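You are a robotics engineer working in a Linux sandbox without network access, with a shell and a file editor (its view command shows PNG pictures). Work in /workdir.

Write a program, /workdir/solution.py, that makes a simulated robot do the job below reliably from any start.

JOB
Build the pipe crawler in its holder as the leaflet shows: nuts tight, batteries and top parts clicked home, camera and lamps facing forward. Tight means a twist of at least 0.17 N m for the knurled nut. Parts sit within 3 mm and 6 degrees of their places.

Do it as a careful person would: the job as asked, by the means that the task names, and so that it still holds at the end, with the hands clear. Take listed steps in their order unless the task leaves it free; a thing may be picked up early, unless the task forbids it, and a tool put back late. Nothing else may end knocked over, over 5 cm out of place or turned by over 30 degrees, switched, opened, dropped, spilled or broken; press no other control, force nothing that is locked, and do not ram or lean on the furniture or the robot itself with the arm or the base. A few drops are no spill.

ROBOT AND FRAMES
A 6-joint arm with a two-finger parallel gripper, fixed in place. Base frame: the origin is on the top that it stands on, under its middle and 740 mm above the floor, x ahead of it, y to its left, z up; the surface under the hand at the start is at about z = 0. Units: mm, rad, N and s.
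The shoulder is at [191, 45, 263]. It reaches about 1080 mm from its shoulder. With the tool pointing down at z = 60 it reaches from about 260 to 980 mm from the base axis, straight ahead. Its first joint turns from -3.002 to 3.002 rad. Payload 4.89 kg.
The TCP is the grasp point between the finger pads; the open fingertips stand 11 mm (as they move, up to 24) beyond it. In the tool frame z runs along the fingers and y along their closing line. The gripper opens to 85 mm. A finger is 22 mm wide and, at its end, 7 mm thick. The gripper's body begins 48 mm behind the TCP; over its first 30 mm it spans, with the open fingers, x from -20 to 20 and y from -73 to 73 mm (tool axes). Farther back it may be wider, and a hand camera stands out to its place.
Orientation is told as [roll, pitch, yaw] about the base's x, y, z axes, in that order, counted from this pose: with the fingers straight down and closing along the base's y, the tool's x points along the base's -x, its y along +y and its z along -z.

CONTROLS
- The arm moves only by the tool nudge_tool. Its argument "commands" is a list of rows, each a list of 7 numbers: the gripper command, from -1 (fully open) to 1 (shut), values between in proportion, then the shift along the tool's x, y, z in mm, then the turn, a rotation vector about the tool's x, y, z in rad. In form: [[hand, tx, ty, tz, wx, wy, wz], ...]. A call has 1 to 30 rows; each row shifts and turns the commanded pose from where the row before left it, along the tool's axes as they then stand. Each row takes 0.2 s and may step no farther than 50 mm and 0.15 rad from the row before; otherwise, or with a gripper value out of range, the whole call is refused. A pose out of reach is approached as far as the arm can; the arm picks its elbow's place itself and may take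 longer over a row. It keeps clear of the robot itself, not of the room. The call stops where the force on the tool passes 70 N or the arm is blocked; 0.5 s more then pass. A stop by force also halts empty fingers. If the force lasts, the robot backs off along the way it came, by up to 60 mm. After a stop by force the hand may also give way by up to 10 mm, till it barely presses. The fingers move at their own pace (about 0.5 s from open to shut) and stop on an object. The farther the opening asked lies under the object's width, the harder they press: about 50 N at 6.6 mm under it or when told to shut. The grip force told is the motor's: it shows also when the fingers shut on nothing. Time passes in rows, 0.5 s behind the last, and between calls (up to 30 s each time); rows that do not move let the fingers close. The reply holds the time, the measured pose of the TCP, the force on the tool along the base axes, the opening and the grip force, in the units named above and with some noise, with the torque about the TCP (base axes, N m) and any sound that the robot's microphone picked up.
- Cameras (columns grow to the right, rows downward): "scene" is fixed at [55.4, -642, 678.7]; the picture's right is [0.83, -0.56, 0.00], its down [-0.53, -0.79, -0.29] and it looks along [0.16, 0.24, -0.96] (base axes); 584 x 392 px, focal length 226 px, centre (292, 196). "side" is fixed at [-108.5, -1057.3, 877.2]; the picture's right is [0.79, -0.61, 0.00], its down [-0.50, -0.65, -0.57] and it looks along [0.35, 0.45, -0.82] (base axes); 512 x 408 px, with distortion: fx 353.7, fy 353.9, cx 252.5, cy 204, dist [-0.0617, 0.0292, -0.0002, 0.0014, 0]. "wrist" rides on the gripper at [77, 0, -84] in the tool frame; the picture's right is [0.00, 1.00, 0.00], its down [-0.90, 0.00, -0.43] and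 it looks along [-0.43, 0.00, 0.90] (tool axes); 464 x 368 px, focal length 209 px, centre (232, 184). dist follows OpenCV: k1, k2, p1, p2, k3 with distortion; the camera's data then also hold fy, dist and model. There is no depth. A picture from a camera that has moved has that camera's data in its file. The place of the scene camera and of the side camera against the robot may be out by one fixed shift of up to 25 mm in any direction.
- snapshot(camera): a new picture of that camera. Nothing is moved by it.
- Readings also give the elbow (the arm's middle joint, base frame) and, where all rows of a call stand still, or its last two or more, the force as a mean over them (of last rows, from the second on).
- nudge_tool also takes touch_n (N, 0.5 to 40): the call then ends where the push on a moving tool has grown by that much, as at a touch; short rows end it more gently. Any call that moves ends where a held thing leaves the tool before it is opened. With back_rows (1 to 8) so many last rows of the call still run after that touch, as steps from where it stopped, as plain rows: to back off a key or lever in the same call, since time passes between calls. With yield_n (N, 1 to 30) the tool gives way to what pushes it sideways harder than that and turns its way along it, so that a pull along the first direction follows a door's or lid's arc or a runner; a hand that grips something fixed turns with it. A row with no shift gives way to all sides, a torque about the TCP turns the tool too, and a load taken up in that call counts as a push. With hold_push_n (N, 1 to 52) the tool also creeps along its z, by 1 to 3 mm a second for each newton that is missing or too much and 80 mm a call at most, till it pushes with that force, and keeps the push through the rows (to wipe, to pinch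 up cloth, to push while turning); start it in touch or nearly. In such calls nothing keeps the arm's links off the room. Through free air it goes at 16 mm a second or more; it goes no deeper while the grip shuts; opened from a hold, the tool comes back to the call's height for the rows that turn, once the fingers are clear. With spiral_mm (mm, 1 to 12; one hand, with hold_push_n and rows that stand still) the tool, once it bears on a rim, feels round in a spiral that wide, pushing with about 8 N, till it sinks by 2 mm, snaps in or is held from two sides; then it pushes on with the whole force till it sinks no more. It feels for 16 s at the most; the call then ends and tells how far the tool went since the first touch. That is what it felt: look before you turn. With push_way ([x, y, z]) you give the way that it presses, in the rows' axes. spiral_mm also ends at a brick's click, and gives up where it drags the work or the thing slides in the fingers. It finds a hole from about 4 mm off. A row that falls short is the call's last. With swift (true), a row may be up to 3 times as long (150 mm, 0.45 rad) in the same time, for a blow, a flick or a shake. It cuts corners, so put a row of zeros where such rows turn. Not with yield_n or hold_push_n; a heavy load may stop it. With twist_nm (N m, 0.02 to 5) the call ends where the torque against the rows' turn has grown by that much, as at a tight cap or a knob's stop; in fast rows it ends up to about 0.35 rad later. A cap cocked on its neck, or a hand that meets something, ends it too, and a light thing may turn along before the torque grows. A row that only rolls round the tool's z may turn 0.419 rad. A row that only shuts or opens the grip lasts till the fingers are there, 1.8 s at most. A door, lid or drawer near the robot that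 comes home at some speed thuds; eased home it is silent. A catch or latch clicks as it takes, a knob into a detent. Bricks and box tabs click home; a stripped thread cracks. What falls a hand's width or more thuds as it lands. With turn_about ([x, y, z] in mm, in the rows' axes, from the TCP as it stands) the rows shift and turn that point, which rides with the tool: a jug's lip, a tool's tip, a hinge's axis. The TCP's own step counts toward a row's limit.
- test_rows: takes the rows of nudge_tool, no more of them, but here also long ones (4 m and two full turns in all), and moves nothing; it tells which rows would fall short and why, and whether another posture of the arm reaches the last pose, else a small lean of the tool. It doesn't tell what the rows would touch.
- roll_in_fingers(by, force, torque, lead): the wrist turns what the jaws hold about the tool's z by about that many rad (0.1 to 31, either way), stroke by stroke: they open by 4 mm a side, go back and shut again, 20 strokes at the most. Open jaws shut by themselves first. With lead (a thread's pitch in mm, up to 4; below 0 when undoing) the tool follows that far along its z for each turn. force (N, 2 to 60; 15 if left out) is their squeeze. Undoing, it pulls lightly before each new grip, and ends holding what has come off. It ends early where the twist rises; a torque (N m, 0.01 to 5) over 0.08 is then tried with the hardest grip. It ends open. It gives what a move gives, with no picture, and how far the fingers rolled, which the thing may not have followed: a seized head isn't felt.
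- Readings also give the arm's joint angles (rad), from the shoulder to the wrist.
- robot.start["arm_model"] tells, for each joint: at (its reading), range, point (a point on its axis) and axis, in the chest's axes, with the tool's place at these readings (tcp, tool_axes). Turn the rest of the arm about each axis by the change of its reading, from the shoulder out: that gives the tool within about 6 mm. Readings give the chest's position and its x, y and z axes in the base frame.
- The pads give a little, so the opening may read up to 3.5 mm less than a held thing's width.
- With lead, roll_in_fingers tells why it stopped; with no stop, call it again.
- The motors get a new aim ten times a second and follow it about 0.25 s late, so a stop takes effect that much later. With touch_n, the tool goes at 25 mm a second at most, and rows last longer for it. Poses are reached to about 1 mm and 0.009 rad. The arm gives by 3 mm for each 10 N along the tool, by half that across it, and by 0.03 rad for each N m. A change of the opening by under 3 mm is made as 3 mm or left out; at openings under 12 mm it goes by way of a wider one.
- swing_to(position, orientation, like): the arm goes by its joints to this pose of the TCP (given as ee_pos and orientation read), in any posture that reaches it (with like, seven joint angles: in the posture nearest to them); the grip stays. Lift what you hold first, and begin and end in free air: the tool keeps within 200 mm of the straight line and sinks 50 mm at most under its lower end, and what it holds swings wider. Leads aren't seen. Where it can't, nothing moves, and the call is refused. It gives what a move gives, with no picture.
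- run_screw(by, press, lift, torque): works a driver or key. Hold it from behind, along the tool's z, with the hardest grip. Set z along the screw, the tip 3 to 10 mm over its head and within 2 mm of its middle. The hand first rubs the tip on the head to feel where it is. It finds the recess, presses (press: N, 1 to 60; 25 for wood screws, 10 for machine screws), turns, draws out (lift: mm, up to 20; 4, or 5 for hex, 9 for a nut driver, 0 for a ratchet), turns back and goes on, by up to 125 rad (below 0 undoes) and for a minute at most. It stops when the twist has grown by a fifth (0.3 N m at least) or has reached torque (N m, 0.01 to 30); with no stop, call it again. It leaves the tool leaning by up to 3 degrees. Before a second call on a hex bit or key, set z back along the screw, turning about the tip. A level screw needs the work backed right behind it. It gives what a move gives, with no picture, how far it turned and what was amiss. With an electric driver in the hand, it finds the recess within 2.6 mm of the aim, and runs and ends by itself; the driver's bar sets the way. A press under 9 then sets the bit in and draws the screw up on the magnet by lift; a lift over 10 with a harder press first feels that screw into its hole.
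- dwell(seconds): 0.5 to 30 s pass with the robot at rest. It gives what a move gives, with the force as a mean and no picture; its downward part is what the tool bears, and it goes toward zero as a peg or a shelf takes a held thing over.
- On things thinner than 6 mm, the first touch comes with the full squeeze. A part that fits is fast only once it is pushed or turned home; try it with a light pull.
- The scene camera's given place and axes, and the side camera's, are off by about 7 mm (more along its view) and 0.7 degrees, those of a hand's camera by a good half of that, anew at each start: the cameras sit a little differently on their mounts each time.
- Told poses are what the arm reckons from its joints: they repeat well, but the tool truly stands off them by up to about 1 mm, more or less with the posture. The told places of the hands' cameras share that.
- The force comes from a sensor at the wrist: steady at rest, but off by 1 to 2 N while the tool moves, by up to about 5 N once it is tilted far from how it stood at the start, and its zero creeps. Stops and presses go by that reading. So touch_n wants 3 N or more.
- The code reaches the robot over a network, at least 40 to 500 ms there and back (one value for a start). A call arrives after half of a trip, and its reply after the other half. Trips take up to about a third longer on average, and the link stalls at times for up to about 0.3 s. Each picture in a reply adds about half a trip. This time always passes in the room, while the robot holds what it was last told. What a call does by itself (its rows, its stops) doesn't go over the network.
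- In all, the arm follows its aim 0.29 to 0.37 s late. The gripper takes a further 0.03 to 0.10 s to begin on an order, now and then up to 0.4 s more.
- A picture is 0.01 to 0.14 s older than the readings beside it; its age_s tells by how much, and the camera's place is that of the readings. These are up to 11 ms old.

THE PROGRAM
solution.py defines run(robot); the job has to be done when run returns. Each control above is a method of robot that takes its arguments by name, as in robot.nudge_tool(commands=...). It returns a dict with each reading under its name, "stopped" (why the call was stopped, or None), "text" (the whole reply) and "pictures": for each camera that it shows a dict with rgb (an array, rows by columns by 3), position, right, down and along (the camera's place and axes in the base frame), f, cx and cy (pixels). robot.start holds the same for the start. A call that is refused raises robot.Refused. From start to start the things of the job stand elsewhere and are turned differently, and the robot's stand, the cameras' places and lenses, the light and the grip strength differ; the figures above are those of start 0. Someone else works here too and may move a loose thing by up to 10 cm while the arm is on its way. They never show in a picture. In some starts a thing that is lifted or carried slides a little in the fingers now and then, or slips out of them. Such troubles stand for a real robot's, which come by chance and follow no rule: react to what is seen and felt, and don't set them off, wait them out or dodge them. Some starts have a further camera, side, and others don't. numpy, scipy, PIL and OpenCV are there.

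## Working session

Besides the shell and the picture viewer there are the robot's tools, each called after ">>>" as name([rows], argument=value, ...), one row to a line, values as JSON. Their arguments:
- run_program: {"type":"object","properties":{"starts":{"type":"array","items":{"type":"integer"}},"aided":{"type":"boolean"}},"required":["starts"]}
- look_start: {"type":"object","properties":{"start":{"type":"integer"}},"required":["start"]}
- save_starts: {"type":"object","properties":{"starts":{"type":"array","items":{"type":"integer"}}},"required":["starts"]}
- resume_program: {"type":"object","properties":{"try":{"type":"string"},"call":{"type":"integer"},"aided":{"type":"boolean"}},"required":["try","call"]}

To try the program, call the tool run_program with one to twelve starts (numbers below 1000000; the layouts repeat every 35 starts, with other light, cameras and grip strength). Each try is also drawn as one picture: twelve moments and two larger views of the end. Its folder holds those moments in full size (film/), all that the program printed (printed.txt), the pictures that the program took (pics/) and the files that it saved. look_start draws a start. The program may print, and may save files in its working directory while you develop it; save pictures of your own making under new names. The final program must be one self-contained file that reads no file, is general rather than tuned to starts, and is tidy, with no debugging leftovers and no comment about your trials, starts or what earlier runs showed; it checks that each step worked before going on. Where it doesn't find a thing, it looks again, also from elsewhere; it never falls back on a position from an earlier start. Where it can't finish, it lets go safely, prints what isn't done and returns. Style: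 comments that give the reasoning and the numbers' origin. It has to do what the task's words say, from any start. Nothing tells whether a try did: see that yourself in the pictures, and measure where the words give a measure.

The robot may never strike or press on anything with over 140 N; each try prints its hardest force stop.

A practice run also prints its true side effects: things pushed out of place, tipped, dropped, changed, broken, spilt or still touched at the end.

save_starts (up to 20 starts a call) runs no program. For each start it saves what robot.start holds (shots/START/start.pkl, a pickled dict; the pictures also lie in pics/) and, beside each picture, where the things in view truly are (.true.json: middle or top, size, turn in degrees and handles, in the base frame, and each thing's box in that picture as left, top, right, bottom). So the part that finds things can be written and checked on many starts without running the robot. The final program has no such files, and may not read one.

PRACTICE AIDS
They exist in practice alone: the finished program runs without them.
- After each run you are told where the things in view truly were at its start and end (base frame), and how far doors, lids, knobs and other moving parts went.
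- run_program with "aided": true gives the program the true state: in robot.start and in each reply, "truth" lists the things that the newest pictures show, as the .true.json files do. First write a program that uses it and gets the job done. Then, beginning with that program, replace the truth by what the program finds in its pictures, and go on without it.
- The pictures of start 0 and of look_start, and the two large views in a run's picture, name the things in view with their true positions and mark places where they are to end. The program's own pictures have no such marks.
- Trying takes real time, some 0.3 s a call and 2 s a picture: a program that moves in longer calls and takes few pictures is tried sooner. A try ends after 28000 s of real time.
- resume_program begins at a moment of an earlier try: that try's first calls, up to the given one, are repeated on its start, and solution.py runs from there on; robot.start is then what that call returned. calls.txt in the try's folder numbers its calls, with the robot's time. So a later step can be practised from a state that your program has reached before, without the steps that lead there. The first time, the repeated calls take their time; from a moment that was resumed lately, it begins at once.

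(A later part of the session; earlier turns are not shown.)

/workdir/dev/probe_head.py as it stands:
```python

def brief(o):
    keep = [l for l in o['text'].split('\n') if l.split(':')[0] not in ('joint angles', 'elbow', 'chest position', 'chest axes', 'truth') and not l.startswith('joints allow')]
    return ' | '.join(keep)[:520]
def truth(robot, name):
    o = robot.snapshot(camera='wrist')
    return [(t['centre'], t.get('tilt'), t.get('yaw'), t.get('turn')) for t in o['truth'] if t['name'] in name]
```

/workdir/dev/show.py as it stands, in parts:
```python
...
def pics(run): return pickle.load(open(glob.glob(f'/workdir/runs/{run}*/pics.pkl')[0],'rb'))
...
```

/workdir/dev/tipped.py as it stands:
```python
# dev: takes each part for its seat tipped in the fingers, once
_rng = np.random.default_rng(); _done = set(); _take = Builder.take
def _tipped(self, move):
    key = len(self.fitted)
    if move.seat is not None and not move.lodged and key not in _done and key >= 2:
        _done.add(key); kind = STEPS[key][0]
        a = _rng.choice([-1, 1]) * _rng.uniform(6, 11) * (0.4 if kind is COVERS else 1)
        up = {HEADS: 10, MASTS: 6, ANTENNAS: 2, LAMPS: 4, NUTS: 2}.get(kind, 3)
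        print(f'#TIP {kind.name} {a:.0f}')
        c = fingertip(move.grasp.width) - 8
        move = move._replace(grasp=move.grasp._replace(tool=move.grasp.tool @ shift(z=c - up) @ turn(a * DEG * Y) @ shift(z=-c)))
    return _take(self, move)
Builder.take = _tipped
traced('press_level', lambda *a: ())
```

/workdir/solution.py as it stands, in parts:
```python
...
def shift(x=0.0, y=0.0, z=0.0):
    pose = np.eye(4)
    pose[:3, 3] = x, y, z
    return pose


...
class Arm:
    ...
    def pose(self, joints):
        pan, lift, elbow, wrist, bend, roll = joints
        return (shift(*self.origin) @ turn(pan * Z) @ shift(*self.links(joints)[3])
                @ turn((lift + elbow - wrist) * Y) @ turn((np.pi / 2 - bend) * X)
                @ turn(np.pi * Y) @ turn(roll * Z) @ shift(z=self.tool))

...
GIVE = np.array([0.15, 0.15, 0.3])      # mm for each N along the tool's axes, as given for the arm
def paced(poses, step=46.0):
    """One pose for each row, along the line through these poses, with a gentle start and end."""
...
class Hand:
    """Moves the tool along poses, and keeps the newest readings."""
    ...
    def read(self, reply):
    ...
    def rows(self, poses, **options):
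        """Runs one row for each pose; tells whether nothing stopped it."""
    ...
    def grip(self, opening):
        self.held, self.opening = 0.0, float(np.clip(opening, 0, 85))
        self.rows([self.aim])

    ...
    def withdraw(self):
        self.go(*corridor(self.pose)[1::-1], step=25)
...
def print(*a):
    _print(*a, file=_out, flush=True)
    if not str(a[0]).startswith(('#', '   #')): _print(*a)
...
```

>>> run_program(starts=[339,340,341,342,343,344,345,346], aided=true)

```text
start 339: the program ran to its end; ended at 1289 s after 400 calls; force stops 0; side effects: none; picture: runs/026_start339/film.png
truly, at the start (base frame, mm): wheel axle middle [404.0, -153.0, 33.0], turned 173.0 degrees; wheel axle middle [346.0, -484.0, 33.0], turned 69.0 degrees; gear motor middle [402.0, -14.0, 19.0], turned 155.0 degrees; crawler cover middle [906.0, -584.0, 18.0], turned -106.0 degrees; battery pack middle [715.0, -338.0, 12.0], turned -116.0 degrees; knurled nut middle [766.0, -435.0, 8.0], turned -153.0 degrees; battery pack middle [239.0, -315.0, 12.0], turned 143.0 degrees; knurled nut middle [408.0, -381.0, 8.0], turned -82.0 degrees; camera mast middle [670.0, -777.0, 12.0], turned 28.0 degrees; camera head middle [546.0, -549.0, 16.0], turned -104.0 degrees; head lamp middle [466.0, -414.0, 10.0], turned -84.0 degrees; head lamp middle [588.0, -436.0, 10.0], turned 173.0 degrees; stub antenna middle [564.0, -721.0, 8.0], turned -56.0 degrees
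truly, at the end (base frame, mm): wheel axle middle [503.0, -263.0, 38.0], turned 135.0 degrees; wheel axle middle [615.0, -373.0, 38.0], turned 135.0 degrees; gear motor middle [560.0, -319.0, 46.0], turned 135.0 degrees; crawler cover middle [906.0, -584.0, 18.0], turned -106.0 degrees; battery pack middle [533.0, -292.0, 46.0], turned 135.0 degrees; knurled nut middle [766.0, -435.0, 8.0], turned -153.0 degrees; battery pack middle [586.0, -344.0, 46.0], turned -45.0 degrees; knurled nut middle [408.0, -381.0, 8.0], turned -82.0 degrees; camera mast middle [670.0, -777.0, 12.0], turned 28.0 degrees; camera head middle [546.0, -549.0, 16.0], turned -104.0 degrees; head lamp middle [466.0, -414.0, 10.0], turned -84.0 degrees; head lamp middle [653.0, -498.0, 10.0], turned 179.0 degrees; stub antenna middle [564.0, -721.0, 8.0], turned -56.0 degrees; crawler hull middle [559.0, -318.0, 52.0], turned -45.0 degrees; parts bin middle [1167.0, -487.0, 63.0], turned -42.0 degrees
battery pack: the arm did not get there ()
giving up on the cover; not fitted: cover, knurled nut, knurled nut, camera mast, camera head, antenna, head lamp, head lamp
cpu 284 pics 131

start 340: the program ran to its end; ended at 2554 s after 718 calls; force stops 0; side effects: pc axle0 on the floor; pc pack1 on the floor; picture: runs/026_start340/film.png
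truly, at the start (base frame, mm): wheel axle middle [443.0, -333.0, 33.0], turned 91.0 degrees; wheel axle middle [365.0, -204.0, 33.0], turned 99.0 degrees; gear motor middle [489.0, -137.0, 19.0], turned -53.0 degrees; crawler cover middle [897.0, -200.0, 18.0], turned 152.0 degrees; battery pack middle [730.0, -194.0, 12.0], turned -1.0 degrees; knurled nut middle [882.0, -505.0, 8.0], turned -179.0 degrees; battery pack middle [464.0, -1.0, 12.0], turned -7.0 degrees; knurled nut middle [799.0, -565.0, 8.0], turned 61.0 degrees; camera mast middle [826.0, -447.0, 12.0], turned 116.0 degrees; camera head middle [674.0, -666.0, 16.0], turned -178.0 degrees; head lamp middle [737.0, -533.0, 10.0], turned -94.0 degrees; head lamp middle [942.0, -540.0, 10.0], turned 59.0 degrees; stub antenna middle [690.0, -394.0, 8.0], turned 141.0 degrees
truly, at the end (base frame, mm): wheel axle middle [536.0, -1329.0, -706.0], turned -123.0 degrees; wheel axle middle [430.0, -356.0, 34.0], turned -24.0 degrees; gear motor middle [501.0, -387.0, 24.0], turned 155.0 degrees; crawler cover middle [897.0, -200.0, 18.0], turned 152.0 degrees; battery pack middle [534.0, -402.0, 25.0], turned 155.0 degrees; knurled nut middle [882.0, -505.0, 8.0], turned -179.0 degrees; battery pack middle [-455.0, -562.0, -722.0], turned 149.0 degrees; knurled nut middle [799.0, -565.0, 8.0], turned 61.0 degrees; camera mast middle [823.0, -514.0, 12.0], turned 99.0 degrees; camera head middle [674.0, -666.0, 16.0], turned -178.0 degrees; head lamp middle [734.0, -532.0, 10.0], turned -93.0 degrees; head lamp middle [942.0, -540.0, 10.0], turned 59.0 degrees; stub antenna middle [707.0, -378.0, 9.0], turned -166.0 degrees; crawler hull middle [501.0, -388.0, 30.0], turned 155.0 degrees
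gear motor: the fingers missed it
battery pack: it is not in its seat
battery pack: the arm did not get there ()
battery pack: it slipped from the grip
battery pack: the arm did not get there ()
battery pack: something is in the way
battery pack: something is in the way
battery pack: something is in the way
the battery pack is nowhere to be seen; not fitted: battery pack, cover, knurled nut, knurled nut, camera mast, camera head, antenna, head lamp, head lamp
cpu 1041 pics 275

start 341: the program ran to its end; ended at 1910 s after 564 calls; force stops 0; side effects: none; picture: runs/026_start341/film.png
truly, at the start (base frame, mm): wheel axle middle [428.0, -161.0, 33.0], turned -38.0 degrees; wheel axle middle [503.0, -436.0, 33.0], turned 95.0 degrees; gear motor middle [519.0, -84.0, 19.0], turned 72.0 degrees; crawler cover middle [913.0, -346.0, 18.0], turned -65.0 degrees; battery pack middle [320.0, -297.0, 12.0], turned 48.0 degrees; knurled nut middle [711.0, -239.0, 8.0], turned -97.0 degrees; battery pack middle [455.0, -336.0, 12.0], turned 91.0 degrees; knurled nut middle [698.0, -420.0, 8.0], turned 56.0 degrees; camera mast middle [556.0, -612.0, 12.0], turned 52.0 degrees; camera head middle [622.0, -140.0, 16.0], turned 131.0 degrees; head lamp middle [781.0, -266.0, 10.0], turned -146.0 degrees; head lamp middle [766.0, -455.0, 10.0], turned 103.0 degrees; stub antenna middle [590.0, -495.0, 8.0], turned 87.0 degrees; crawler hull middle [594.0, -283.0, 52.0], turned -45.0 degrees; crawler leaflet middle [710.0, 42.0, 133.0], turned -44.0 degrees
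truly, at the end (base frame, mm): wheel axle middle [538.0, -227.0, 38.0], turned -46.0 degrees; wheel axle middle [649.0, -339.0, 38.0], turned 135.0 degrees; gear motor middle [594.0, -282.0, 46.0], turned 134.0 degrees; crawler cover middle [594.0, -282.0, 61.0], turned -45.0 degrees; battery pack middle [620.0, -309.0, 46.0], turned -47.0 degrees; knurled nut middle [552.0, -239.0, 78.0], turned -95.0 degrees; battery pack middle [568.0, -256.0, 46.0], turned 133.0 degrees; knurled nut middle [636.0, -326.0, 78.0], turned -47.0 degrees; camera mast middle [594.0, -282.0, 95.0], turned -45.0 degrees; camera head middle [596.0, -284.0, 131.0], turned -45.0 degrees; head lamp middle [673.0, -339.0, 85.0], turned -45.0 degrees; head lamp middle [650.0, -361.0, 85.0], turned -45.0 degrees; stub antenna middle [528.0, -215.0, 99.0], turned -45.0 degrees; crawler hull middle [594.0, -282.0, 52.0], turned -46.0 degrees; crawler leaflet middle [710.0, 42.0, 133.0], turned -44.0 degrees
battery pack: it is not in its seat
battery pack: it does not go in
cover: the fingers missed it
camera mast: it does not go in
camera head: it does not go in
the crawler is built
cpu 182 pics 133

start 342: the program ran to its end; ended at 1094 s after 296 calls; force stops 0; side effects: none; picture: runs/026_start342/film.png
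truly, at the start (base frame, mm): wheel axle middle [484.0, -34.0, 33.0], turned -125.0 degrees; wheel axle middle [632.0, -65.0, 33.0], turned -109.0 degrees; gear motor middle [489.0, 113.0, 19.0], turned -50.0 degrees; crawler cover middle [926.0, -321.0, 18.0], turned -37.0 degrees; battery pack middle [711.0, -132.0, 12.0], turned -61.0 degrees; knurled nut middle [853.0, -545.0, 8.0], turned -49.0 degrees; battery pack middle [802.0, -177.0, 12.0], turned -73.0 degrees; knurled nut middle [962.0, -459.0, 8.0], turned -129.0 degrees; camera mast middle [763.0, -536.0, 12.0], turned -174.0 degrees; camera head middle [517.0, -350.0, 16.0], turned 44.0 degrees; head lamp middle [613.0, -484.0, 10.0], turned -25.0 degrees; head lamp middle [877.0, -445.0, 10.0], turned 168.0 degrees; stub antenna middle [705.0, -409.0, 8.0], turned 147.0 degrees; crawler hull middle [629.0, -247.0, 52.0], turned -45.0 degrees
truly, at the end (base frame, mm): wheel axle middle [686.0, -303.0, 38.0], turned 135.0 degrees; wheel axle middle [575.0, -192.0, 38.0], turned -45.0 degrees; gear motor middle [630.0, -247.0, 46.0], turned -45.0 degrees; crawler cover middle [926.0, -321.0, 18.0], turned -37.0 degrees; battery pack middle [604.0, -222.0, 46.0], turned -45.0 degrees; knurled nut middle [853.0, -545.0, 8.0], turned -49.0 degrees; battery pack middle [656.0, -274.0, 46.0], turned -45.0 degrees; knurled nut middle [962.0, -459.0, 8.0], turned -129.0 degrees; camera mast middle [763.0, -536.0, 12.0], turned -174.0 degrees; camera head middle [517.0, -350.0, 16.0], turned 44.0 degrees; head lamp middle [613.0, -484.0, 10.0], turned -25.0 degrees; head lamp middle [877.0, -445.0, 10.0], turned 168.0 degrees; stub antenna middle [705.0, -409.0, 8.0], turned 147.0 degrees; crawler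 hull middle [630.0, -247.0, 52.0], turned -45.0 degrees; crawler leaflet middle [767.0, 65.0, 133.0], turned -43.0 degrees
gear motor: it does not go in
battery pack: the arm did not get there ()
giving up on the battery pack; not fitted: battery pack, cover, knurled nut, knurled nut, camera mast, camera head, antenna, head lamp, head lamp
cpu 495 pics 104

start 343: the program ran to its end; ended at 1582 s after 429 calls; force stops 0; side effects: none; picture: runs/026_start343/film.png
truly, at the start (base frame, mm): wheel axle middle [483.0, -410.0, 33.0], turned 105.0 degrees; wheel axle middle [318.0, -22.0, 33.0], turned 84.0 degrees; gear motor middle [565.0, -118.0, 19.0], turned 123.0 degrees; crawler cover middle [760.0, -159.0, 18.0], turned 45.0 degrees; battery pack middle [464.0, -118.0, 12.0], turned -114.0 degrees; knurled nut middle [636.0, -418.0, 8.0], turned -78.0 degrees; battery pack middle [462.0, -29.0, 12.0], turned 21.0 degrees; knurled nut middle [680.0, -446.0, 8.0], turned 120.0 degrees; camera mast middle [657.0, -520.0, 12.0], turned 108.0 degrees; camera head middle [800.0, -452.0, 16.0], turned 81.0 degrees; head lamp middle [572.0, -517.0, 10.0], turned 35.0 degrees; head lamp middle [608.0, -472.0, 10.0], turned 80.0 degrees; stub antenna middle [621.0, -632.0, 8.0], turned -162.0 degrees; crawler hull middle [559.0, -247.0, 52.0], turned -45.0 degrees; crawler leaflet middle [552.0, 134.0, 133.0], turned -48.0 degrees
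truly, at the end (base frame, mm): wheel axle middle [503.0, -190.0, 38.0], turned 134.0 degrees; wheel axle middle [615.0, -302.0, 38.0], turned 135.0 degrees; gear motor middle [559.0, -246.0, 46.0], turned 135.0 degrees; crawler cover middle [558.0, -247.0, 61.0], turned -45.0 degrees; battery pack middle [533.0, -221.0, 46.0], turned -45.0 degrees; knurled nut middle [517.0, -204.0, 78.0], turned -93.0 degrees; battery pack middle [585.0, -273.0, 46.0], turned -45.0 degrees; knurled nut middle [601.0, -289.0, 78.0], turned 117.0 degrees; camera mast middle [558.0, -247.0, 95.0], turned -45.0 degrees; camera head middle [560.0, -248.0, 131.0], turned -45.0 degrees; head lamp middle [637.0, -303.0, 85.0], turned -45.0 degrees; head lamp middle [615.0, -326.0, 85.0], turned -45.0 degrees; stub antenna middle [491.0, -180.0, 99.0], turned -45.0 degrees; crawler hull middle [559.0, -247.0, 52.0], turned -45.0 degrees; crawler leaflet middle [552.0, 134.0, 133.0], turned -48.0 degrees
battery pack: it slipped from the grip
camera head: it slipped from the grip
head lamp: the fingers missed it
the crawler is built
cpu 147 pics 99

start 344: the program ran to its end; ended at 1023 s after 391 calls; force stops 1, the hardest at 70 N; side effects: none; picture: runs/026_start344/film.png
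truly, at the start (base frame, mm): wheel axle middle [351.0, 60.0, 33.0], turned 66.0 degrees; wheel axle middle [312.0, -264.0, 33.0], turned 175.0 degrees; gear motor middle [503.0, -90.0, 19.0], turned -160.0 degrees; crawler cover middle [799.0, -204.0, 18.0], turned -106.0 degrees; battery pack middle [494.0, -361.0, 12.0], turned -96.0 degrees; knurled nut middle [639.0, -382.0, 8.0], turned -146.0 degrees; battery pack middle [598.0, -125.0, 12.0], turned -105.0 degrees; knurled nut middle [658.0, -437.0, 8.0], turned -173.0 degrees; camera mast middle [650.0, -708.0, 12.0], turned -129.0 degrees; camera head middle [765.0, -527.0, 16.0], turned 56.0 degrees; head lamp middle [813.0, -392.0, 10.0], turned 104.0 degrees; head lamp middle [840.0, -627.0, 10.0], turned 66.0 degrees; stub antenna middle [885.0, -414.0, 8.0], turned 109.0 degrees
truly, at the end (base frame, mm): wheel axle middle [614.0, -303.0, 38.0], turned -46.0 degrees; wheel axle middle [504.0, -190.0, 38.0], turned 134.0 degrees; gear motor middle [559.0, -247.0, 46.0], turned -46.0 degrees; crawler cover middle [799.0, -204.0, 18.0], turned -106.0 degrees; battery pack middle [415.0, -352.0, 19.0], turned -30.0 degrees; knurled nut middle [639.0, -382.0, 8.0], turned -146.0 degrees; battery pack middle [534.0, -220.0, 51.0], turned -46.0 degrees; knurled nut middle [658.0, -437.0, 8.0], turned -173.0 degrees; camera mast middle [650.0, -708.0, 12.0], turned -129.0 degrees; camera head middle [765.0, -527.0, 16.0], turned 56.0 degrees; head lamp middle [813.0, -392.0, 10.0], turned 104.0 degrees; head lamp middle [840.0, -627.0, 10.0], turned 66.0 degrees; stub antenna middle [885.0, -414.0, 8.0], turned 109.0 degrees; crawler hull middle [559.0, -248.0, 52.0], turned -46.0 degrees
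gear motor: it does not go in
battery pack: it is not in its seat
battery pack: something is in the way over its seat
battery pack: something is in the way over its seat
battery pack: something is in the way over its seat
battery pack: something is in the way over its seat
battery pack: something is in the way over its seat
battery pack: something is in the way over its seat
giving up on the battery pack; not fitted: battery pack, battery pack, cover, knurled nut, knurled nut, camera mast, camera head, antenna, head lamp, head lamp
cpu 140 pics 112

start 345: the program ran to its end; ended at 1776 s after 485 calls; force stops 0; side effects: none; picture: runs/026_start345/film.png
truly, at the start (base frame, mm): wheel axle middle [486.0, -221.0, 33.0], turned 52.0 degrees; wheel axle middle [349.0, -23.0, 33.0], turned -6.0 degrees; gear motor middle [442.0, -123.0, 19.0], turned -173.0 degrees; crawler cover middle [850.0, -218.0, 18.0], turned -43.0 degrees; battery pack middle [520.0, 55.0, 12.0], turned -140.0 degrees; knurled nut middle [909.0, -430.0, 8.0], turned 70.0 degrees; battery pack middle [460.0, -331.0, 12.0], turned -5.0 degrees; knurled nut middle [809.0, -486.0, 8.0], turned 132.0 degrees; camera mast middle [704.0, -435.0, 12.0], turned 73.0 degrees; camera head middle [961.0, -381.0, 16.0], turned 136.0 degrees; head lamp middle [750.0, -579.0, 10.0], turned -112.0 degrees; head lamp middle [724.0, -636.0, 10.0], turned -104.0 degrees; stub antenna middle [556.0, -370.0, 8.0], turned 37.0 degrees; crawler hull middle [629.0, -247.0, 52.0], turned -45.0 degrees
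truly, at the end (base frame, mm): wheel axle middle [573.0, -193.0, 38.0], turned 135.0 degrees; wheel axle middle [685.0, -304.0, 38.0], turned -45.0 degrees; gear motor middle [630.0, -248.0, 46.0], turned -45.0 degrees; crawler cover middle [629.0, -247.0, 61.0], turned -45.0 degrees; battery pack middle [656.0, -274.0, 46.0], turned 135.0 degrees; knurled nut middle [672.0, -290.0, 78.0], turned -7.0 degrees; battery pack middle [603.0, -222.0, 46.0], turned -45.0 degrees; knurled nut middle [587.0, -206.0, 78.0], turned 130.0 degrees; camera mast middle [629.0, -247.0, 95.0], turned -44.0 degrees; camera head middle [631.0, -249.0, 131.0], turned -44.0 degrees; head lamp middle [686.0, -326.0, 85.0], turned -45.0 degrees; head lamp middle [709.0, -303.0, 85.0], turned -45.0 degrees; stub antenna middle [562.0, -181.0, 99.0], turned -135.0 degrees; crawler hull middle [630.0, -248.0, 52.0], turned -45.0 degrees; crawler leaflet middle [674.0, 120.0, 133.0], turned -50.0 degrees
battery pack: it is not in its seat
knurled nut: it does not go on the stud
the crawler is built
cpu 119 pics 104

start 346: the program ran to its end; ended at 1702 s after 508 calls; force stops 0; side effects: none; picture: runs/026_start346/film.png
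truly, at the start (base frame, mm): wheel axle middle [445.0, -331.0, 33.0], turned 45.0 degrees; wheel axle middle [149.0, -325.0, 33.0], turned -59.0 degrees; gear motor middle [348.0, -297.0, 19.0], turned -30.0 degrees; crawler cover middle [782.0, -516.0, 18.0], turned 77.0 degrees; battery pack middle [601.0, -467.0, 12.0], turned 60.0 degrees; knurled nut middle [498.0, -668.0, 8.0], turned -25.0 degrees; battery pack middle [249.0, -578.0, 12.0], turned 143.0 degrees; knurled nut middle [548.0, -425.0, 8.0], turned 83.0 degrees; camera mast middle [390.0, -572.0, 12.0], turned 86.0 degrees; camera head middle [354.0, -511.0, 17.0], turned -57.0 degrees; head lamp middle [444.0, -871.0, 10.0], turned -158.0 degrees; head lamp middle [712.0, -690.0, 10.0], turned -135.0 degrees; stub antenna middle [553.0, -755.0, 8.0], turned 175.0 degrees; crawler hull middle [417.0, -460.0, 52.0], turned -45.0 degrees
truly, at the end (base frame, mm): wheel axle middle [359.0, -405.0, 38.0], turned 137.0 degrees; wheel axle middle [473.0, -515.0, 38.0], turned -44.0 degrees; gear motor middle [417.0, -459.0, 46.0], turned -44.0 degrees; crawler cover middle [417.0, -460.0, 61.0], turned -44.0 degrees; battery pack middle [444.0, -485.0, 46.0], turned -44.0 degrees; knurled nut middle [460.0, -501.0, 78.0], turned -33.0 degrees; battery pack middle [391.0, -434.0, 47.0], turned 136.0 degrees; knurled nut middle [374.0, -418.0, 78.0], turned 58.0 degrees; camera mast middle [417.0, -460.0, 95.0], turned -45.0 degrees; camera head middle [419.0, -462.0, 131.0], turned -44.0 degrees; head lamp middle [497.0, -516.0, 85.0], turned -44.0 degrees; head lamp middle [474.0, -539.0, 85.0], turned -44.0 degrees; stub antenna middle [350.0, -394.0, 99.0], turned -45.0 degrees; crawler hull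 middle [417.0, -460.0, 52.0], turned -44.0 degrees; crawler leaflet middle [502.0, -148.0, 133.0], turned -44.0 degrees
gear motor: it does not go in
knurled nut: it does not go on the stud
camera mast: it does not go in
camera head: it is not in its seat
the crawler is built
cpu 170 pics 119
```

```bash
cd /workdir/runs; echo ==339; grep -n -A400 "TIP battery" 026_start339/log.txt | cut -c1-210 | head -70
```

```text
==339
45:#TIP battery pack -8
46-   #136 clasp gap 36.0 lean 8 force 68.1
47-#137 t=394 take seat  gap 36.0 of 35.8  r 400  
48-#139 t=397 measure_crawler [ 0.9 -0.1 -0. ] [-0.  -0.  -0.3] 
49-#139 t=397 carry SLID 5 err [ 2.6 -2.5 -1.3] 7deg tilt 0/7 z 127 !! 
50-   #141 nudg {touch_: 4} d=[-0.4  0.4 14.8] F=[0.4, -0.5, 1.6] gap=36.0 stopped in row 12: TOUCH
51-   #142 nudg {hold_p: 50, spiral: 3} d=[-2.3 -0.5 14.7] F=[4.0, 2.8, 7.6] gap=36.0 went: [-2.0, -0.7, 0.2]
52-   #144 nudg {hold_p: 50, spiral: 6} d=[ 3.  -1.6 14. ] F=[-0.9, 0.9, 6.5] gap=36.0 went: [5.1, -0.8, -0.8]
53-   #146 nudg {hold_p: 52} d=[ 6.  -5.8  6.3] F=[2.4, -0.9, 50.8] gap=36.0 
54-battery pack: the arm did not get there ()
55-#150 t=453 recover 
56-#154 t=462 name_parts 
57-#160 t=475 study battery pack [ 539. -297.   72.] [0.0, 0.77, 0.71, 0.27, 0.77] err [ 0.6 -1.   0.4] 97deg tilt 88/24 z 57 cpu 26
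58-#160 t=475 find battery pack err [ 0.6 -1.   0.4] 97deg tilt 88/24 z 57 [ 535. -296.   57.] cpu 27
59-#162 t=508 locate battery pack [0.68, 0.0] True err [ 0.7 -1.2  0.4] 97deg tilt 88/24 z 57 
60-   #164 clasp gap 36.0 lean 2 force 68.6
61-#165 t=518 take move  gap 36.0 of 36.6  r 556 DARING 
62-#167 t=523 carry  err [-0.3  0.3  1.2] 90deg tilt 90/2 z 100 
63-#173 t=539 locate battery pack [0.76, 0.77] True err [-1.1 -0.1 -1.1] 90deg tilt 90/0 z 19 
64-   #175 clasp gap 24.1 lean 49 force 68.5
65-#176 t=548 take move  gap 24.1 of 24  r 382  
66-#178 t=554 carry  err [0.7 0.5 0.1] 90deg tilt 0/90 z 98 
67-#184 t=570 locate battery pack [0.72, 0.79] True err [-0.2 -1.7 -0.1] 120deg tilt 90/90 z 18 
68-#186 t=576 locate battery pack [0.86, 0.83] True err [-0.1 -1.7 -0.1] 120deg tilt 90/90 z 18 
69-   #188 clasp gap 24.1 lean 49 force 69.0
70-#189 t=585 take move  gap 24.1 of 24  r 398  
71-#191 t=592 carry  err [0.6 1.5 0.7] 1deg tilt 0/1 z 97 
72-#197 t=608 locate battery pack [0.8, 0.75] True err [ 0.2 -1.5 -0.7] 1deg tilt 1/0 z 19 
73-   #199 clasp gap 36.0 lean 1 force 68.2
74-#200 t=617 take seat  gap 36.0 of 35.8  r 402  
75-#202 t=619 measure_crawler [-1.5 -0.4 -0. ] [-0.   0.   0.3] 
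76-#202 t=619 carry  err [ 0.4 -0.8 -0.2] 1deg tilt 0/1 z 131 
77-   #204 nudg {touch_: 4} d=[ 1.  -0.  12.4] F=[1.5, -1.2, 1.6] gap=36.0 stopped in row 14: TOUCH
78-   #205 nudg {hold_p: 50, spiral: 3} d=[ 3.4  0.9 -0.1] F=[-0.2, -1.7, 2.9] gap=36.0 went: [2.8, 0.9, -12.1] | heard: snap | stopped in row 5: SANK
79-#209 t=643 locate battery pack [0.59, 0.59] True err [ 0.1 -0.4  0. ] 0deg tilt 90/90 z 12 
80-   #211 clasp gap 36.0 lean 49 force 68.2
81-#212 t=654 take move  gap 36.0 of 35.8  r 346  
82-#214 t=659 carry  err [0.3 1.1 1.3] 0deg tilt 0/0 z 97 
83-#220 t=678 locate battery pack [0.79, 0.76] True err [-0.5 -1.3 -0.7] 1deg tilt 0/0 z 19 
84:#TIP battery pack -8
85-   #222 clasp gap 36.0 lean 8 force 68.7
86-#223 t=687 take seat  gap 36.0 of 35.8  r 402  
87-#225 t=690 measure_crawler [ 0.1  0.8 -0. ] [ 0.  -0.  -0.3] 
88-#225 t=690 carry  err [ 1.8 -1.5  2.4] 8deg tilt 0/8 z 128 
89-   #227 nudg {touch_: 4} d=[ 0.4 -0.7 18.9] F=[0.8, -0.3, 0.4] gap=36.0 stopped in row 9: TOUCH
90-   #228 nudg {hold_p: 50, spiral: 3} d=[ 4.3 -2.8 10.9] F=[-0.1, -0.6, 3.4] gap=36.0 went: [4.3, -2.5, -6.9] | stopped in row 5: SANK
91-   #229 nudg {hold_p: 50, spiral: 6} d=[ 3.4 -1.   8.1] F=[-2.1, 0.0, 2.7] gap=36.0 went: [-0.8, 1.8, -2.8] | stopped in row 5: SANK
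92-   #230 nudg {hold_p: 52} d=[ 3.6 -1.2  8.1] F=[-13.8, 14.2, 51.8] gap=36.0 
93-#237 t=734 in_seat battery pack 2 0.59 True [0.4 1.7 0.6] [ 2.6 -1.   2.7] err [-2.6  0.7 -6.4] 5deg tilt 0/5 z 52 !! 
94-   #240 clasp gap 36.0 lean 0 force 68.9
95-#240 t=747 take seat LODGED gap 36.0 of 35.8  r 627  
96-   #241 nudg {touch_: 4} d=[ 0.2 -0.   1.4] F=[0.6, -1.0, 1.6] gap=36.0 stopped in row 3: TOUCH
97-   #242 nudg {hold_p: 50, spiral: 3} d=[-1.8  1.  -2.3] F=[-0.1, -0.5, 4.5] gap=36.0 went: [-2.0, 0.9, -3.8] | stopped in row 5: SANK
98-   #243 nudg {hold_p: 50, spiral: 6} d=[ 0.2  1.3 -2.6] F=[-0.4, -0.7, 3.2] gap=36.0 went: [1.9, 0.3, -0.3] | stopped in row 5: SANK
99-   #244 nudg {hold_p: 52} d=[ 0.2  1.3 -2.6] F=[-14.7, 12.5, 51.3] gap=36.0 
100-#253 t=785 in_seat battery pack 2 0.68 True [0.2 0.5 0.9] [ 0.8 -1.   0.1] err [-0.6 -0.3 -2.4] 3deg tilt 0/3 z 48 
101-   #256 clasp gap 36.0 lean 0 force 68.4
102-#256 t=797 take seat LODGED gap 36.0 of 35.8  r 627  
103-   #257 nudg {touch_: 4} d=[ 0.5 -0.   0.3] F=[0.8, -0.6, 0.9] gap=36.0 stopped in row 4: TOUCH
104-   #258 nudg {hold_p: 50, spiral: 3} d=[ 0.9  0.2 -2.4] F=[-1.2, 0.9, 3.4] gap=36.0 went: [0.6, 0.5, -2.8] | heard: snap | stopped in row 5: SANK
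105-#264 t=822 name_parts 
106-#271 t=843 study cover [ 890. -571.   57.] [0.87, 0.83] err [-0.  -1.  -0.8] 180deg tilt 0/0 z 18 cpu 6
107-#271 t=843 find cover err [-0.  -1.  -0.8] 180deg tilt 0/0 z 18 [ 906. -585.   17.] cpu 10
108-#275 t=859 name_parts 
109-#281 t=875 study cover [ 890. -572.   57.] [0.86, 0.71] err [-2.   0.4 -1.1] 179deg tilt 177/0 z 18 cpu 7
110-#281 t=875 find cover err [-2.   0.4 -1.1] 179deg tilt 177/0 z 18 [ 904. -584.   17.] cpu 11
111-#283 t=890 locate cover [0.61, 0.78] True err [-0.1 -1.7 -0.7] 0deg tilt 0/0 z 18 
112-#287 t=902 name_parts 
113-#293 t=920 study cover [ 890. -573.   57.] [0.84, 0.83] err [-0.2 -0.8 -0.7] 180deg tilt 0/0 z 18 cpu 11
114-#293 t=920 find cover err [-0.2 -0.8 -0.7] 180deg tilt 0/0 z 18 [ 906. -585.   17.] cpu 16
```

```bash
cd /workdir/runs; echo ==340; grep -A60 -m1 "TIP battery" 026_start340/log.txt | cut -c1-230 | head -48; echo ==342; grep -A400 -m1 "TIP battery" 026_start342/log.txt | cut -c1-230 | head -50
```

```text
==340
#TIP battery pack -10
   #123 clasp gap 36.0 lean 10 force 50.7
#124 t=307 take seat  gap 36.0 of 35.8  r 526  
#126 t=309 measure_crawler [ 0.3 -0.2 -0.1] [-0.  0. -0.] 
#126 t=309 carry  err [ 2.4 -2.5  2.2] 10deg tilt 0/10 z 128 !! 
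   #128 nudg {touch_: 4} d=[-0.4 -0.  17.8] F=[-0.7, 0.2, -0.1] gap=36.0 stopped in row 10: TOUCH
   #129 nudg {hold_p: 50, spiral: 3} d=[ 1.5 -3.2 16.2] F=[0.4, -0.9, 0.4] gap=36.0 went: [1.8, -3.3, -1.7] | stopped in row 5: SANK
   #130 nudg {hold_p: 50, spiral: 6} d=[ 7.  -8.3 13.8] F=[-1.1, 0.9, 4.4] gap=36.0 went: [5.2, -5.0, -2.5]
   #132 nudg {hold_p: 52} d=[ 7.1 -8.5 11.7] F=[-8.3, 7.3, 52.6] gap=36.0 
#139 t=361 in_seat battery pack 2 0.37 False [-0.4  0.2 -2.5] [-0.9 -1.6 -0.3] err [ -2.4   4.4 -11.3] 18deg tilt 0/18 z 57 !! 
battery pack: it is not in its seat
#140 t=363 recover 
#144 t=371 name_parts 
#151 t=387 study battery pack [ 608. -226.   72.] [0.0, 0.76, 0.74, 0.0, 0.76] err [-0.2  1.3  1.1] 35deg tilt 17/18 z 57 cpu 26
#151 t=387 find battery pack err [-0.2  1.3  1.1] 35deg tilt 17/18 z 57 [ 606. -224.   58.] cpu 27
#153 t=417 locate battery pack [0.76, 0.0] True err [-0.2  1.2  1.1] 35deg tilt 17/18 z 57 
   #155 clasp gap 36.0 lean 1 force 50.6
#156 t=427 take move  gap 36.0 of 35.8  r 585  
#158 t=429 carry  err [-0.5  0.1  1.1] 2deg tilt 0/2 z 101 
#164 t=441 locate battery pack [0.8, 0.77] True err [ 0.4  0.3 -0.7] 1deg tilt 0/0 z 19 
   #166 clasp gap 36.0 lean 0 force 50.6
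#167 t=451 take seat  gap 36.0 of 35.8  r 526  
#169 t=453 measure_crawler [ 0.1  0.1 -0.1] [-0.   0.   0.7] 
#169 t=453 carry  err [0.5 0.1 4.3] 0deg tilt 0/0 z 127 !! 
   #171 nudg {touch_: 4} d=[-0.1 -0.8 16.9] F=[0.4, -0.6, 0.3] gap=36.0 stopped in row 10: TOUCH
   #172 nudg {hold_p: 50, spiral: 3} d=[ 1.2 -0.3  4.1] F=[-0.3, 2.7, 0.4] gap=36.0 went: [1.5, 0.4, -12.5] | heard: snap | stopped in row 5: SANK
#176 t=475 locate battery pack [0.74, 0.73] True err [0.3 0.6 0.7] 0deg tilt 90/90 z 12 
   #178 clasp gap 36.0 lean 14 force 50.9
#179 t=484 take move  gap 36.0 of 35.8  r 423  
#181 t=486 carry  err [ 0.9 -0.1 -0.3] 116deg tilt 90/90 z 97 
#187 t=499 locate battery pack [0.72, 0.72] True err [0.9 0.6 0. ] 0deg tilt 90/90 z 12 
   #189 clasp gap 36.0 lean 21 force 50.5
#190 t=508 take move  gap 36.0 of 35.8  r 469  
#192 t=514 carry  err [-0.6 -0.8 -0.4] 0deg tilt 0/0 z 89 
#198 t=531 locate battery pack [0.78, 0.76] True err [ 0.4  1.  -0.7] 1deg tilt 0/0 z 19 
#TIP battery pack -8
   #200 clasp gap 36.0 lean 9 force 50.9
#201 t=541 take seat  gap 36.0 of 35.8  r 451  
#203 t=545 measure_crawler [-0.4  0.3  0.1] [ 0.   0.  -0.8] 
#203 t=545 carry  err [ 2.4 -1.8  1.1] 9deg tilt 0/9 z 129 
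   #205 nudg {touch_: 4} d=[-0.2  0.1 17.7] F=[-0.6, 0.1, -2.0] gap=36.0 stopped in row 9: TOUCH
   #206 nudg {hold_p: 50, spiral: 3} d=[ 0.3 -3.3 15.6] F=[-0.1, 0.2, 0.6] gap=36.0 went: [0.7, -3.7, -1.5] | stopped in row 5: SANK
   #207 nudg {hold_p: 50, spiral: 6} d=[ 5.6 -6.5 12.7] F=[5.3, -1.1, 3.9] gap=36.0 went: [5.2, -3.3, -2.9]
   #209 nudg {hold_p: 52} d=[ 5.6 -7.3 11.5] F=[-3.5, 4.6, 53.0] gap=36.0 
battery pack: the arm did not get there ()
#213 t=593 recover 
#217 t=601 name_parts 
#224 t=616 study battery pack [ 662. -276.   72.] [0.0, 0.68, 0.69, 0.48, 0.7] err [0.4 1.4 2. ] 97deg tilt 97/16 z 58 cpu 25
==342
#TIP battery pack -6
   #127 clasp gap 35.9 lean 6 force 57.2
#128 t=330 take seat  gap 35.9 of 35.8  r 624  
#130 t=332 measure_crawler [-0.1 -0.2 -0.1] [-0.   0.   0.1] 
#130 t=332 carry  err [ 0.2 -0.3  3.7] 6deg tilt 0/6 z 127 !! 
   #132 nudg {touch_: 4} d=[-0.1 -0.1 19.7] F=[-0.5, 0.4, -0.7] gap=35.9 stopped in row 9: TOUCH
   #133 nudg {hold_p: 50, spiral: 3} d=[ 0.  -1.4  7.4] F=[-0.5, -0.5, 1.0] gap=35.9 went: [-0.1, -1.4, -11.7] | stopped in row 5: SANK
   #134 nudg {hold_p: 50, spiral: 6} d=[-1.5 -2.9  6.8] F=[-0.6, 0.7, 1.4] gap=35.9 went: [-1.5, -1.3, -0.4] | stopped in row 5: SANK
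   #135 nudg {hold_p: 52} d=[-0.9 -2.3  3.5] F=[-11.4, 9.7, 41.0] gap=35.9 heard: snap
#140 t=367 locate battery pack [0.78, 0.78] True err [0.6 0.5 0.2] 1deg tilt 90/90 z 12 
   #142 clasp gap 35.9 lean 28 force 56.9
#143 t=376 take move  gap 35.9 of 35.8  r 773  
#145 t=380 carry  err [ 0.6 -0.9  0.1] 1deg tilt 0/1 z 91 
#151 t=394 locate battery pack [0.76, 0.74] True err [ 0.  -0.  -0.6] 0deg tilt 0/0 z 19 
#TIP battery pack 8
   #153 clasp gap 35.9 lean 8 force 56.6
#154 t=404 take seat  gap 35.9 of 35.8  r 624  
#156 t=406 measure_crawler [ 0.3 -0.2  0.1] [0.  0.  0.3] 
#156 t=406 carry  err [-1.2  1.3  2.3] 8deg tilt 0/8 z 128 
   #158 nudg {touch_: 4} d=[ 0.2 -0.2 17.6] F=[-0.8, 0.0, 0.4] gap=35.9 stopped in row 10: TOUCH
   #159 nudg {hold_p: 50, spiral: 3} d=[-2.   1.6  9.9] F=[-0.3, 0.5, 1.5] gap=35.9 went: [-2.6, 1.7, -7.6] | stopped in row 5: SANK
   #160 nudg {hold_p: 50, spiral: 6} d=[ 0.2 -0.7  8.3] F=[-7.0, 7.5, 10.5] gap=35.9 went: [2.5, -2.3, -1.8]
   #162 nudg {hold_p: 52} d=[ 2.  -1.6  0.2] F=[-7.3, 8.0, 50.2] gap=35.9 heard: snap
battery pack: the arm did not get there ()
#166 t=451 recover 
#170 t=459 name_parts 
#177 t=476 study battery pack [ 655. -272.   72.] [0.0, 0.65, 0.56, 0.25, 0.64] err [-0.6  1.8  0.8] 90deg tilt 90/0 z 46 cpu 26
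#177 t=476 find battery pack err [-0.6  1.8  0.8] 90deg tilt 90/0 z 46 [ 655. -272.   47.] cpu 28
#181 t=514 name_parts 
#187 t=526 study battery pack [ 657. -274.   72.] [0.0, 0.79, 0.53, 0.0, 0.76] err [0.6 1.1 0.2] 178deg tilt 178/0 z 46 cpu 26
#187 t=526 find battery pack err [0.6 1.1 0.2] 178deg tilt 178/0 z 46 [ 657. -273.   46.] cpu 28
#191 t=564 name_parts 
#197 t=577 study battery pack [ 655. -275.   72.] [0.0, 0.64, 0.52, 0.23, 0.65] err [-0.7  2.   6. ] 90deg tilt 90/0 z 46 !! cpu 26
#197 t=577 find battery pack err [-0.7  2.   6. ] 90deg tilt 90/0 z 46 !! [ 655. -272.   52.] cpu 27
#201 t=615 name_parts 
#208 t=632 study battery pack [ 657. -270.   72.] [0.0, 0.77, 0.56, 0.26, 0.74] err [0.5 1.3 0.1] 178deg tilt 178/0 z 46 cpu 27
#208 t=632 find battery pack err [0.5 1.3 0.1] 178deg tilt 178/0 z 46 [ 656. -273.   46.] cpu 31
#212 t=670 name_parts 
#219 t=687 study battery pack [ 658. -271.   72.] [0.0, 0.64, 0.53, 0.23, 0.64] err [-0.6  2.   5.4] 91deg tilt 91/0 z 46 !! cpu 26
#219 t=687 find battery pack err [-0.6  2.   5.4] 91deg tilt 91/0 z 46 !! [ 655. -272.   51.] cpu 28
#223 t=725 name_parts 
#230 t=741 study battery pack [ 657. -270.   72.] [0.0, 0.78, 0.5, 0.27, 0.75] err [0.6 1.4 0.1] 178deg tilt 178/0 z 46 cpu 26
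#230 t=741 find battery pack err [0.6 1.4 0.1] 178deg tilt 178/0 z 46 [ 657. -273.   46.] cpu 27
#234 t=779 name_parts 
#241 t=796 study battery pack [ 658. -271.   72.] [0.0, 0.64, 0.54, 0.23, 0.65] err [-0.5  1.8  0.7] 90deg tilt 90/0 z 46 cpu 30
#241 t=796 find battery pack err [-0.5  1.8  0.7] 90deg tilt 90/0 z 46 [ 655. -272.   47.] cpu 32
#245 t=834 name_parts 
#251 t=848 study battery pack [ 657. -274.   72.] [0.0, 0.75, 0.54, 0.0, 0.76] err [ 0.4  1.  -0. ] 178deg tilt 178/0 z 46 cpu 29
#251 t=848 find battery pack err [ 0.4  1.  -0. ] 178deg tilt 178/0 z 46 [ 656. -273.   46.] cpu 32
#255 t=886 name_parts 
```

```bash
cd /workdir/runs; echo ==344; grep -A400 -m1 "TIP battery" 026_start344/log.txt | cut -c1-230 | head -36; grep -h "^verdict" 026_start34[1356]/log.txt | cut -c1-330
```

```text
==344
#TIP battery pack 9
   #154 clasp gap 36.0 lean 9 force 42.4
#155 t=407 take seat  gap 36.0 of 35.8  r 576  
#157 t=409 measure_crawler [ 0.3  0.1 -0.1] [-0.   0.   0.1] 
#157 t=409 carry  err [-0.7  0.5  2.6] 9deg tilt 0/9 z 128 
   #159 nudg {touch_: 4} d=[-0.6  0.1 17.4] F=[0.5, -0.3, 0.7] gap=36.0 stopped in row 10: TOUCH
   #160 nudg {hold_p: 50, spiral: 3} d=[-2.8  0.5 -3.3] F=[0.6, 0.2, 2.6] gap=36.0 went: [-2.3, 0.2, -20.6] | stops so far: 1, the hardest at 70 N | stopped in row 5: the force on the tool passed its limit at 70 N (the readings ar
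   #161 nudg {hold_p: 50, spiral: 6} d=[-1.3  0.8 -3.3] F=[0.8, -0.8, 1.9] gap=36.0 went: [1.6, 0.1, 0.0] | stops so far: 1, the hardest at 70 N | stopped in row 5: SANK
   #162 nudg {hold_p: 52} d=[-1.4  0.8 -3.3] F=[-11.2, 8.4, 50.5] gap=36.0 stops so far: 1, the hardest at 70 N
#169 t=451 in_seat battery pack 2 0.67 False [-1.9  0.5  4. ] [ 0.7  4.1 -1.5] err [ 0.8  0.4 -6.2] 6deg tilt 0/6 z 52 !! 
battery pack: it is not in its seat
#170 t=454 recover 
#174 t=462 name_parts 
#181 t=479 study battery pack [ 531. -218.   72.] [0.0, 0.67, 0.61, 0.32, 0.67] err [1.  0.5 0.8] 90deg tilt 90/6 z 52 cpu 26
#181 t=479 find battery pack err [1.  0.5 0.8] 90deg tilt 90/6 z 52 [ 533. -220.   53.] cpu 28
#183 t=512 locate battery pack [0.76, 0.76] True err [ 0.6  0.7 -0. ] 1deg tilt 90/90 z 12 
   #185 clasp gap 36.0 lean 0 force 42.9
#186 t=522 take move  gap 36.0 of 35.8  r 575  
#188 t=524 carry  err [-0.   0.7 -0.3] 135deg tilt 90/90 z 97 
#194 t=537 locate battery pack [0.8, 0.8] True err [-0.   0.9  0. ] 0deg tilt 90/90 z 12 
   #196 clasp gap 36.0 lean 21 force 42.7
#197 t=547 take move  gap 36.0 of 35.8  r 589  
#199 t=551 carry  err [-0.4 -0.5  0.7] 0deg tilt 0/0 z 88 
#205 t=566 locate battery pack [0.78, 0.75] True err [ 0.5 -0.  -0.7] 0deg tilt 0/0 z 19 
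   #207 clasp gap 36.0 lean 0 force 42.3
#208 t=575 take seat  gap 36.0 of 35.8  r 500  
#210 t=578 measure_crawler [ 0.9 -0.1 -0.1] [-0.   0.  -0.4] 
#210 t=578 carry  err [-0.  -0.  -0.3] 1deg tilt 0/0 z 131 
   #211 nudg {touch_: 8} d=[ 533.8 -220.5  112.1] F=[0.9, -0.9, -0.5] gap=36.0 stops so far: 1, the hardest at 70 N | stopped in row 13: TOUCH
battery pack: something is in the way over its seat
   #212 clasp gap 36.0 lean 1 force 42.4
#215 t=587 carry  err [ 0.   0.2 -0.9] 1deg tilt 1/0 z 104 
#219 t=598 recover 
#223 t=606 name_parts 
#230 t=625 study battery pack [ 417. -357.   72.] [0.0, 0.69, 0.41, 0.69, 0.77] err [ 0.   0.2 -0.8] 0deg tilt 0/0 z 19 
#230 t=625 find battery pack err [ 0.   0.2 -0.8] 0deg tilt 0/0 z 19 [ 416. -352.   18.] cpu 5
verdict xy/z/tilt/yaw hull z 52.0 axle 2.1/0.0/0/0 axle 0.2/0.0/0/1 motor 0.0/0.5/0/0 pack 0.7/0.4/0/1 pack 0.5/0.4/0/1 cover 0.0/-0.4/0/1 nut 0.4/-1.6/0/0 nut 0.9/-1.6/0/0 mast 0.0/-0.7/0/1 head 0.4/-1.0/0/1 antenna 0.9/-0.8/0/1 lamp 1.4/-0.8/0/1 lamp 1.2/-0.8/0/1
verdict xy/z/tilt/yaw hull z 52.0 axle 1.1/0.0/0/1 axle 0.9/0.0/0/0 motor 1.0/0.5/0/0 pack 0.2/0.4/0/0 pack 0.2/0.4/0/0 cover 1.0/-0.4/0/0 nut 0.7/-1.6/0/0 nut 0.6/-1.6/0/0 mast 1.0/-0.7/0/0 head 1.0/-1.0/1/0 antenna 1.6/-0.8/0/0 lamp 0.6/-0.8/0/0 lamp 1.3/-0.8/0/0
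verdict xy/z/tilt/yaw hull z 52.0 axle 1.4/0.0/0/0 axle 0.9/0.0/0/0 motor 0.0/0.5/0/0 pack 0.9/0.4/0/0 pack 0.2/0.4/0/0 cover 1.4/-0.4/0/0 nut 0.7/-1.6/0/0 nut 0.6/-1.6/0/0 mast 1.4/-0.7/0/1 head 1.0/-1.0/0/1 antenna 1.6/-0.8/0/0 lamp 1.3/-0.8/0/0 lamp 1.6/-0.8/0/0
verdict xy/z/tilt/yaw hull z 52.0 axle 1.2/0.0/0/1 axle 0.8/0.0/0/0 motor 1.0/0.5/0/0 pack 0.7/1.4/0/0 pack 0.8/0.4/0/0 cover 0.0/-0.4/0/0 nut 0.4/-1.6/0/0 nut 0.7/-1.6/0/0 mast 0.0/-0.7/0/1 head 0.4/-1.0/0/0 antenna 0.9/-0.8/0/1 lamp 1.2/-0.8/0/0 lamp 0.8/-0.8/0/0
```

```bash
cd /workdir/dev; ./py <<'EOF'
import glob,re,collections
import numpy as np
S=collections.defaultdict(list)
for f in sorted(glob.glob('/workdir/runs/0*/log.txt')):
    if '/026' in f: continue
    L=open(f).read().split('\n'); name=None
    for i,l in enumerate(L):
        m=re.match(r'#\d+ t=\d+ locate (.*?) \[',l)
        if m: name=m.group(1)
        m=re.match(r'   #\d+ nudg \{hold_p: 50, spiral: 3\} d=\[(.*?)\]',l); k=re.search(r'touch_: 4\} d=\[(.*?)\]',L[i-1])
        if m and k: S[name].append((float(k.group(1).split()[2]),float(m.group(1).split()[2]),'snap' in l))
for n,v in S.items():
    v=np.array(v); print(n,len(v),'no snap',(v[:,2]==0).sum(),'touch z',np.percentile(v[:,0],[0,5,25,50,75,95,100]).round(1),'after',np.percentile(v[:,1],[0,5,25,50,75,95,100]).round(1))
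print(np.histogram(np.array(S['battery pack'])[:,0],np.arange(-2,26,2)))
for f in sorted(glob.glob('/workdir/runs/0*/pics.pkl')): print(f[14:-9],end=' ')
EOF
cat > /tmp/p.py <<'EOF'
def run(robot):
    print(brief(robot.start)[:700])
    hand = Hand(robot); hand.opening = 0
    hand.aim = hand.pose @ shift(*-GIVE * (hand.reply["contact_force"] @ hand.pose[:3, :3]))
    print('aim', hand.aim[:3, 3].round(1))
    hand.rows(paced([hand.aim, hand.pose], 10)); print(brief(hand.reply)[:400])
    hand.grip(44); print(brief(hand.reply)[:400])
    try: hand.withdraw()
    except Setback as e: print(e)
    print(brief(hand.reply)[:600])
EOF
cat src/*.py probe_head.py /tmp/p.py > ../solution.py; sed -n 157,167p ../runs/026_start342/calls.txt
```

```text
battery pack 106 no snap 0 touch z [10.8 11.2 12.6 13.6 15.1 16.8 22. ] after [-3.4 -2.  -1.2 -0.4  0.   0.7  5. ]
camera head 47 no snap 1 touch z [ 5.4  5.7  6.5  6.9  7.3 11.1 16.2] after [-24.5  -2.6  -1.8  -1.4  -1.    2.6   4.3]
antenna 45 no snap 1 touch z [-1.8 -0.4  0.6  4.9  6.   6.9  7.9] after [-5.2 -4.9 -4.2 -2.8 -1.9 -1.2 -0.5]
head lamp 90 no snap 2 touch z [-0.5  0.1  3.7  5.8  6.8  7.7 12.6] after [-2.7 -2.2 -1.6 -1.1 -0.6  0.5  2.2]
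camera mast 47 no snap 0 touch z [-0.9 -0.5  0.4  3.9  5.3  7.2  9.6] after [-2.6 -2.5 -1.9 -1.6 -0.8 -0.4  0. ]
(array([ 0,  0,  0,  0,  0,  0, 14, 47, 33, 11,  0,  0,  1]), array([-2,  0,  2,  4,  6,  8, 10, 12, 14, 16, 18, 20, 22, 24]))
003_start0 004_start0 005_start0 007_start0 008_start11 009_start11 010_start0 013_start101 013_start102 013_start103 013_start104 013_start105 013_start106 014_start108 014_start113 015_start141 015_start145 015_start147 015_start149 015_start150 015_start152 015_start162 015_start164 015_start172 015_start173 015_start174 016_start185 016_start187 016_start191 016_start194 018_start217 019_start220 019_start221 019_start222 019_start223 019_start224 019_start225 024_start327 024_start328 024_start329 024_start330 024_start331 024_start332 024_start333 024_start334 024_start335 024_start336 024_start337 024_start338 026_start339 026_start340 026_start341 026_start342 026_start343 026_start344 026_start345 026_start346 157 410.4 s nudge_tool
158 413.1 s nudge_tool
159 422.2 s nudge_tool
160 439.6 s nudge_tool
161 440.6 s nudge_tool
162 443.4 s nudge_tool
163 444.8 s nudge_tool
164 446.8 s nudge_tool
165 448.9 s nudge_tool
166 451.1 s nudge_tool
167 452.7 s nudge_tool
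```

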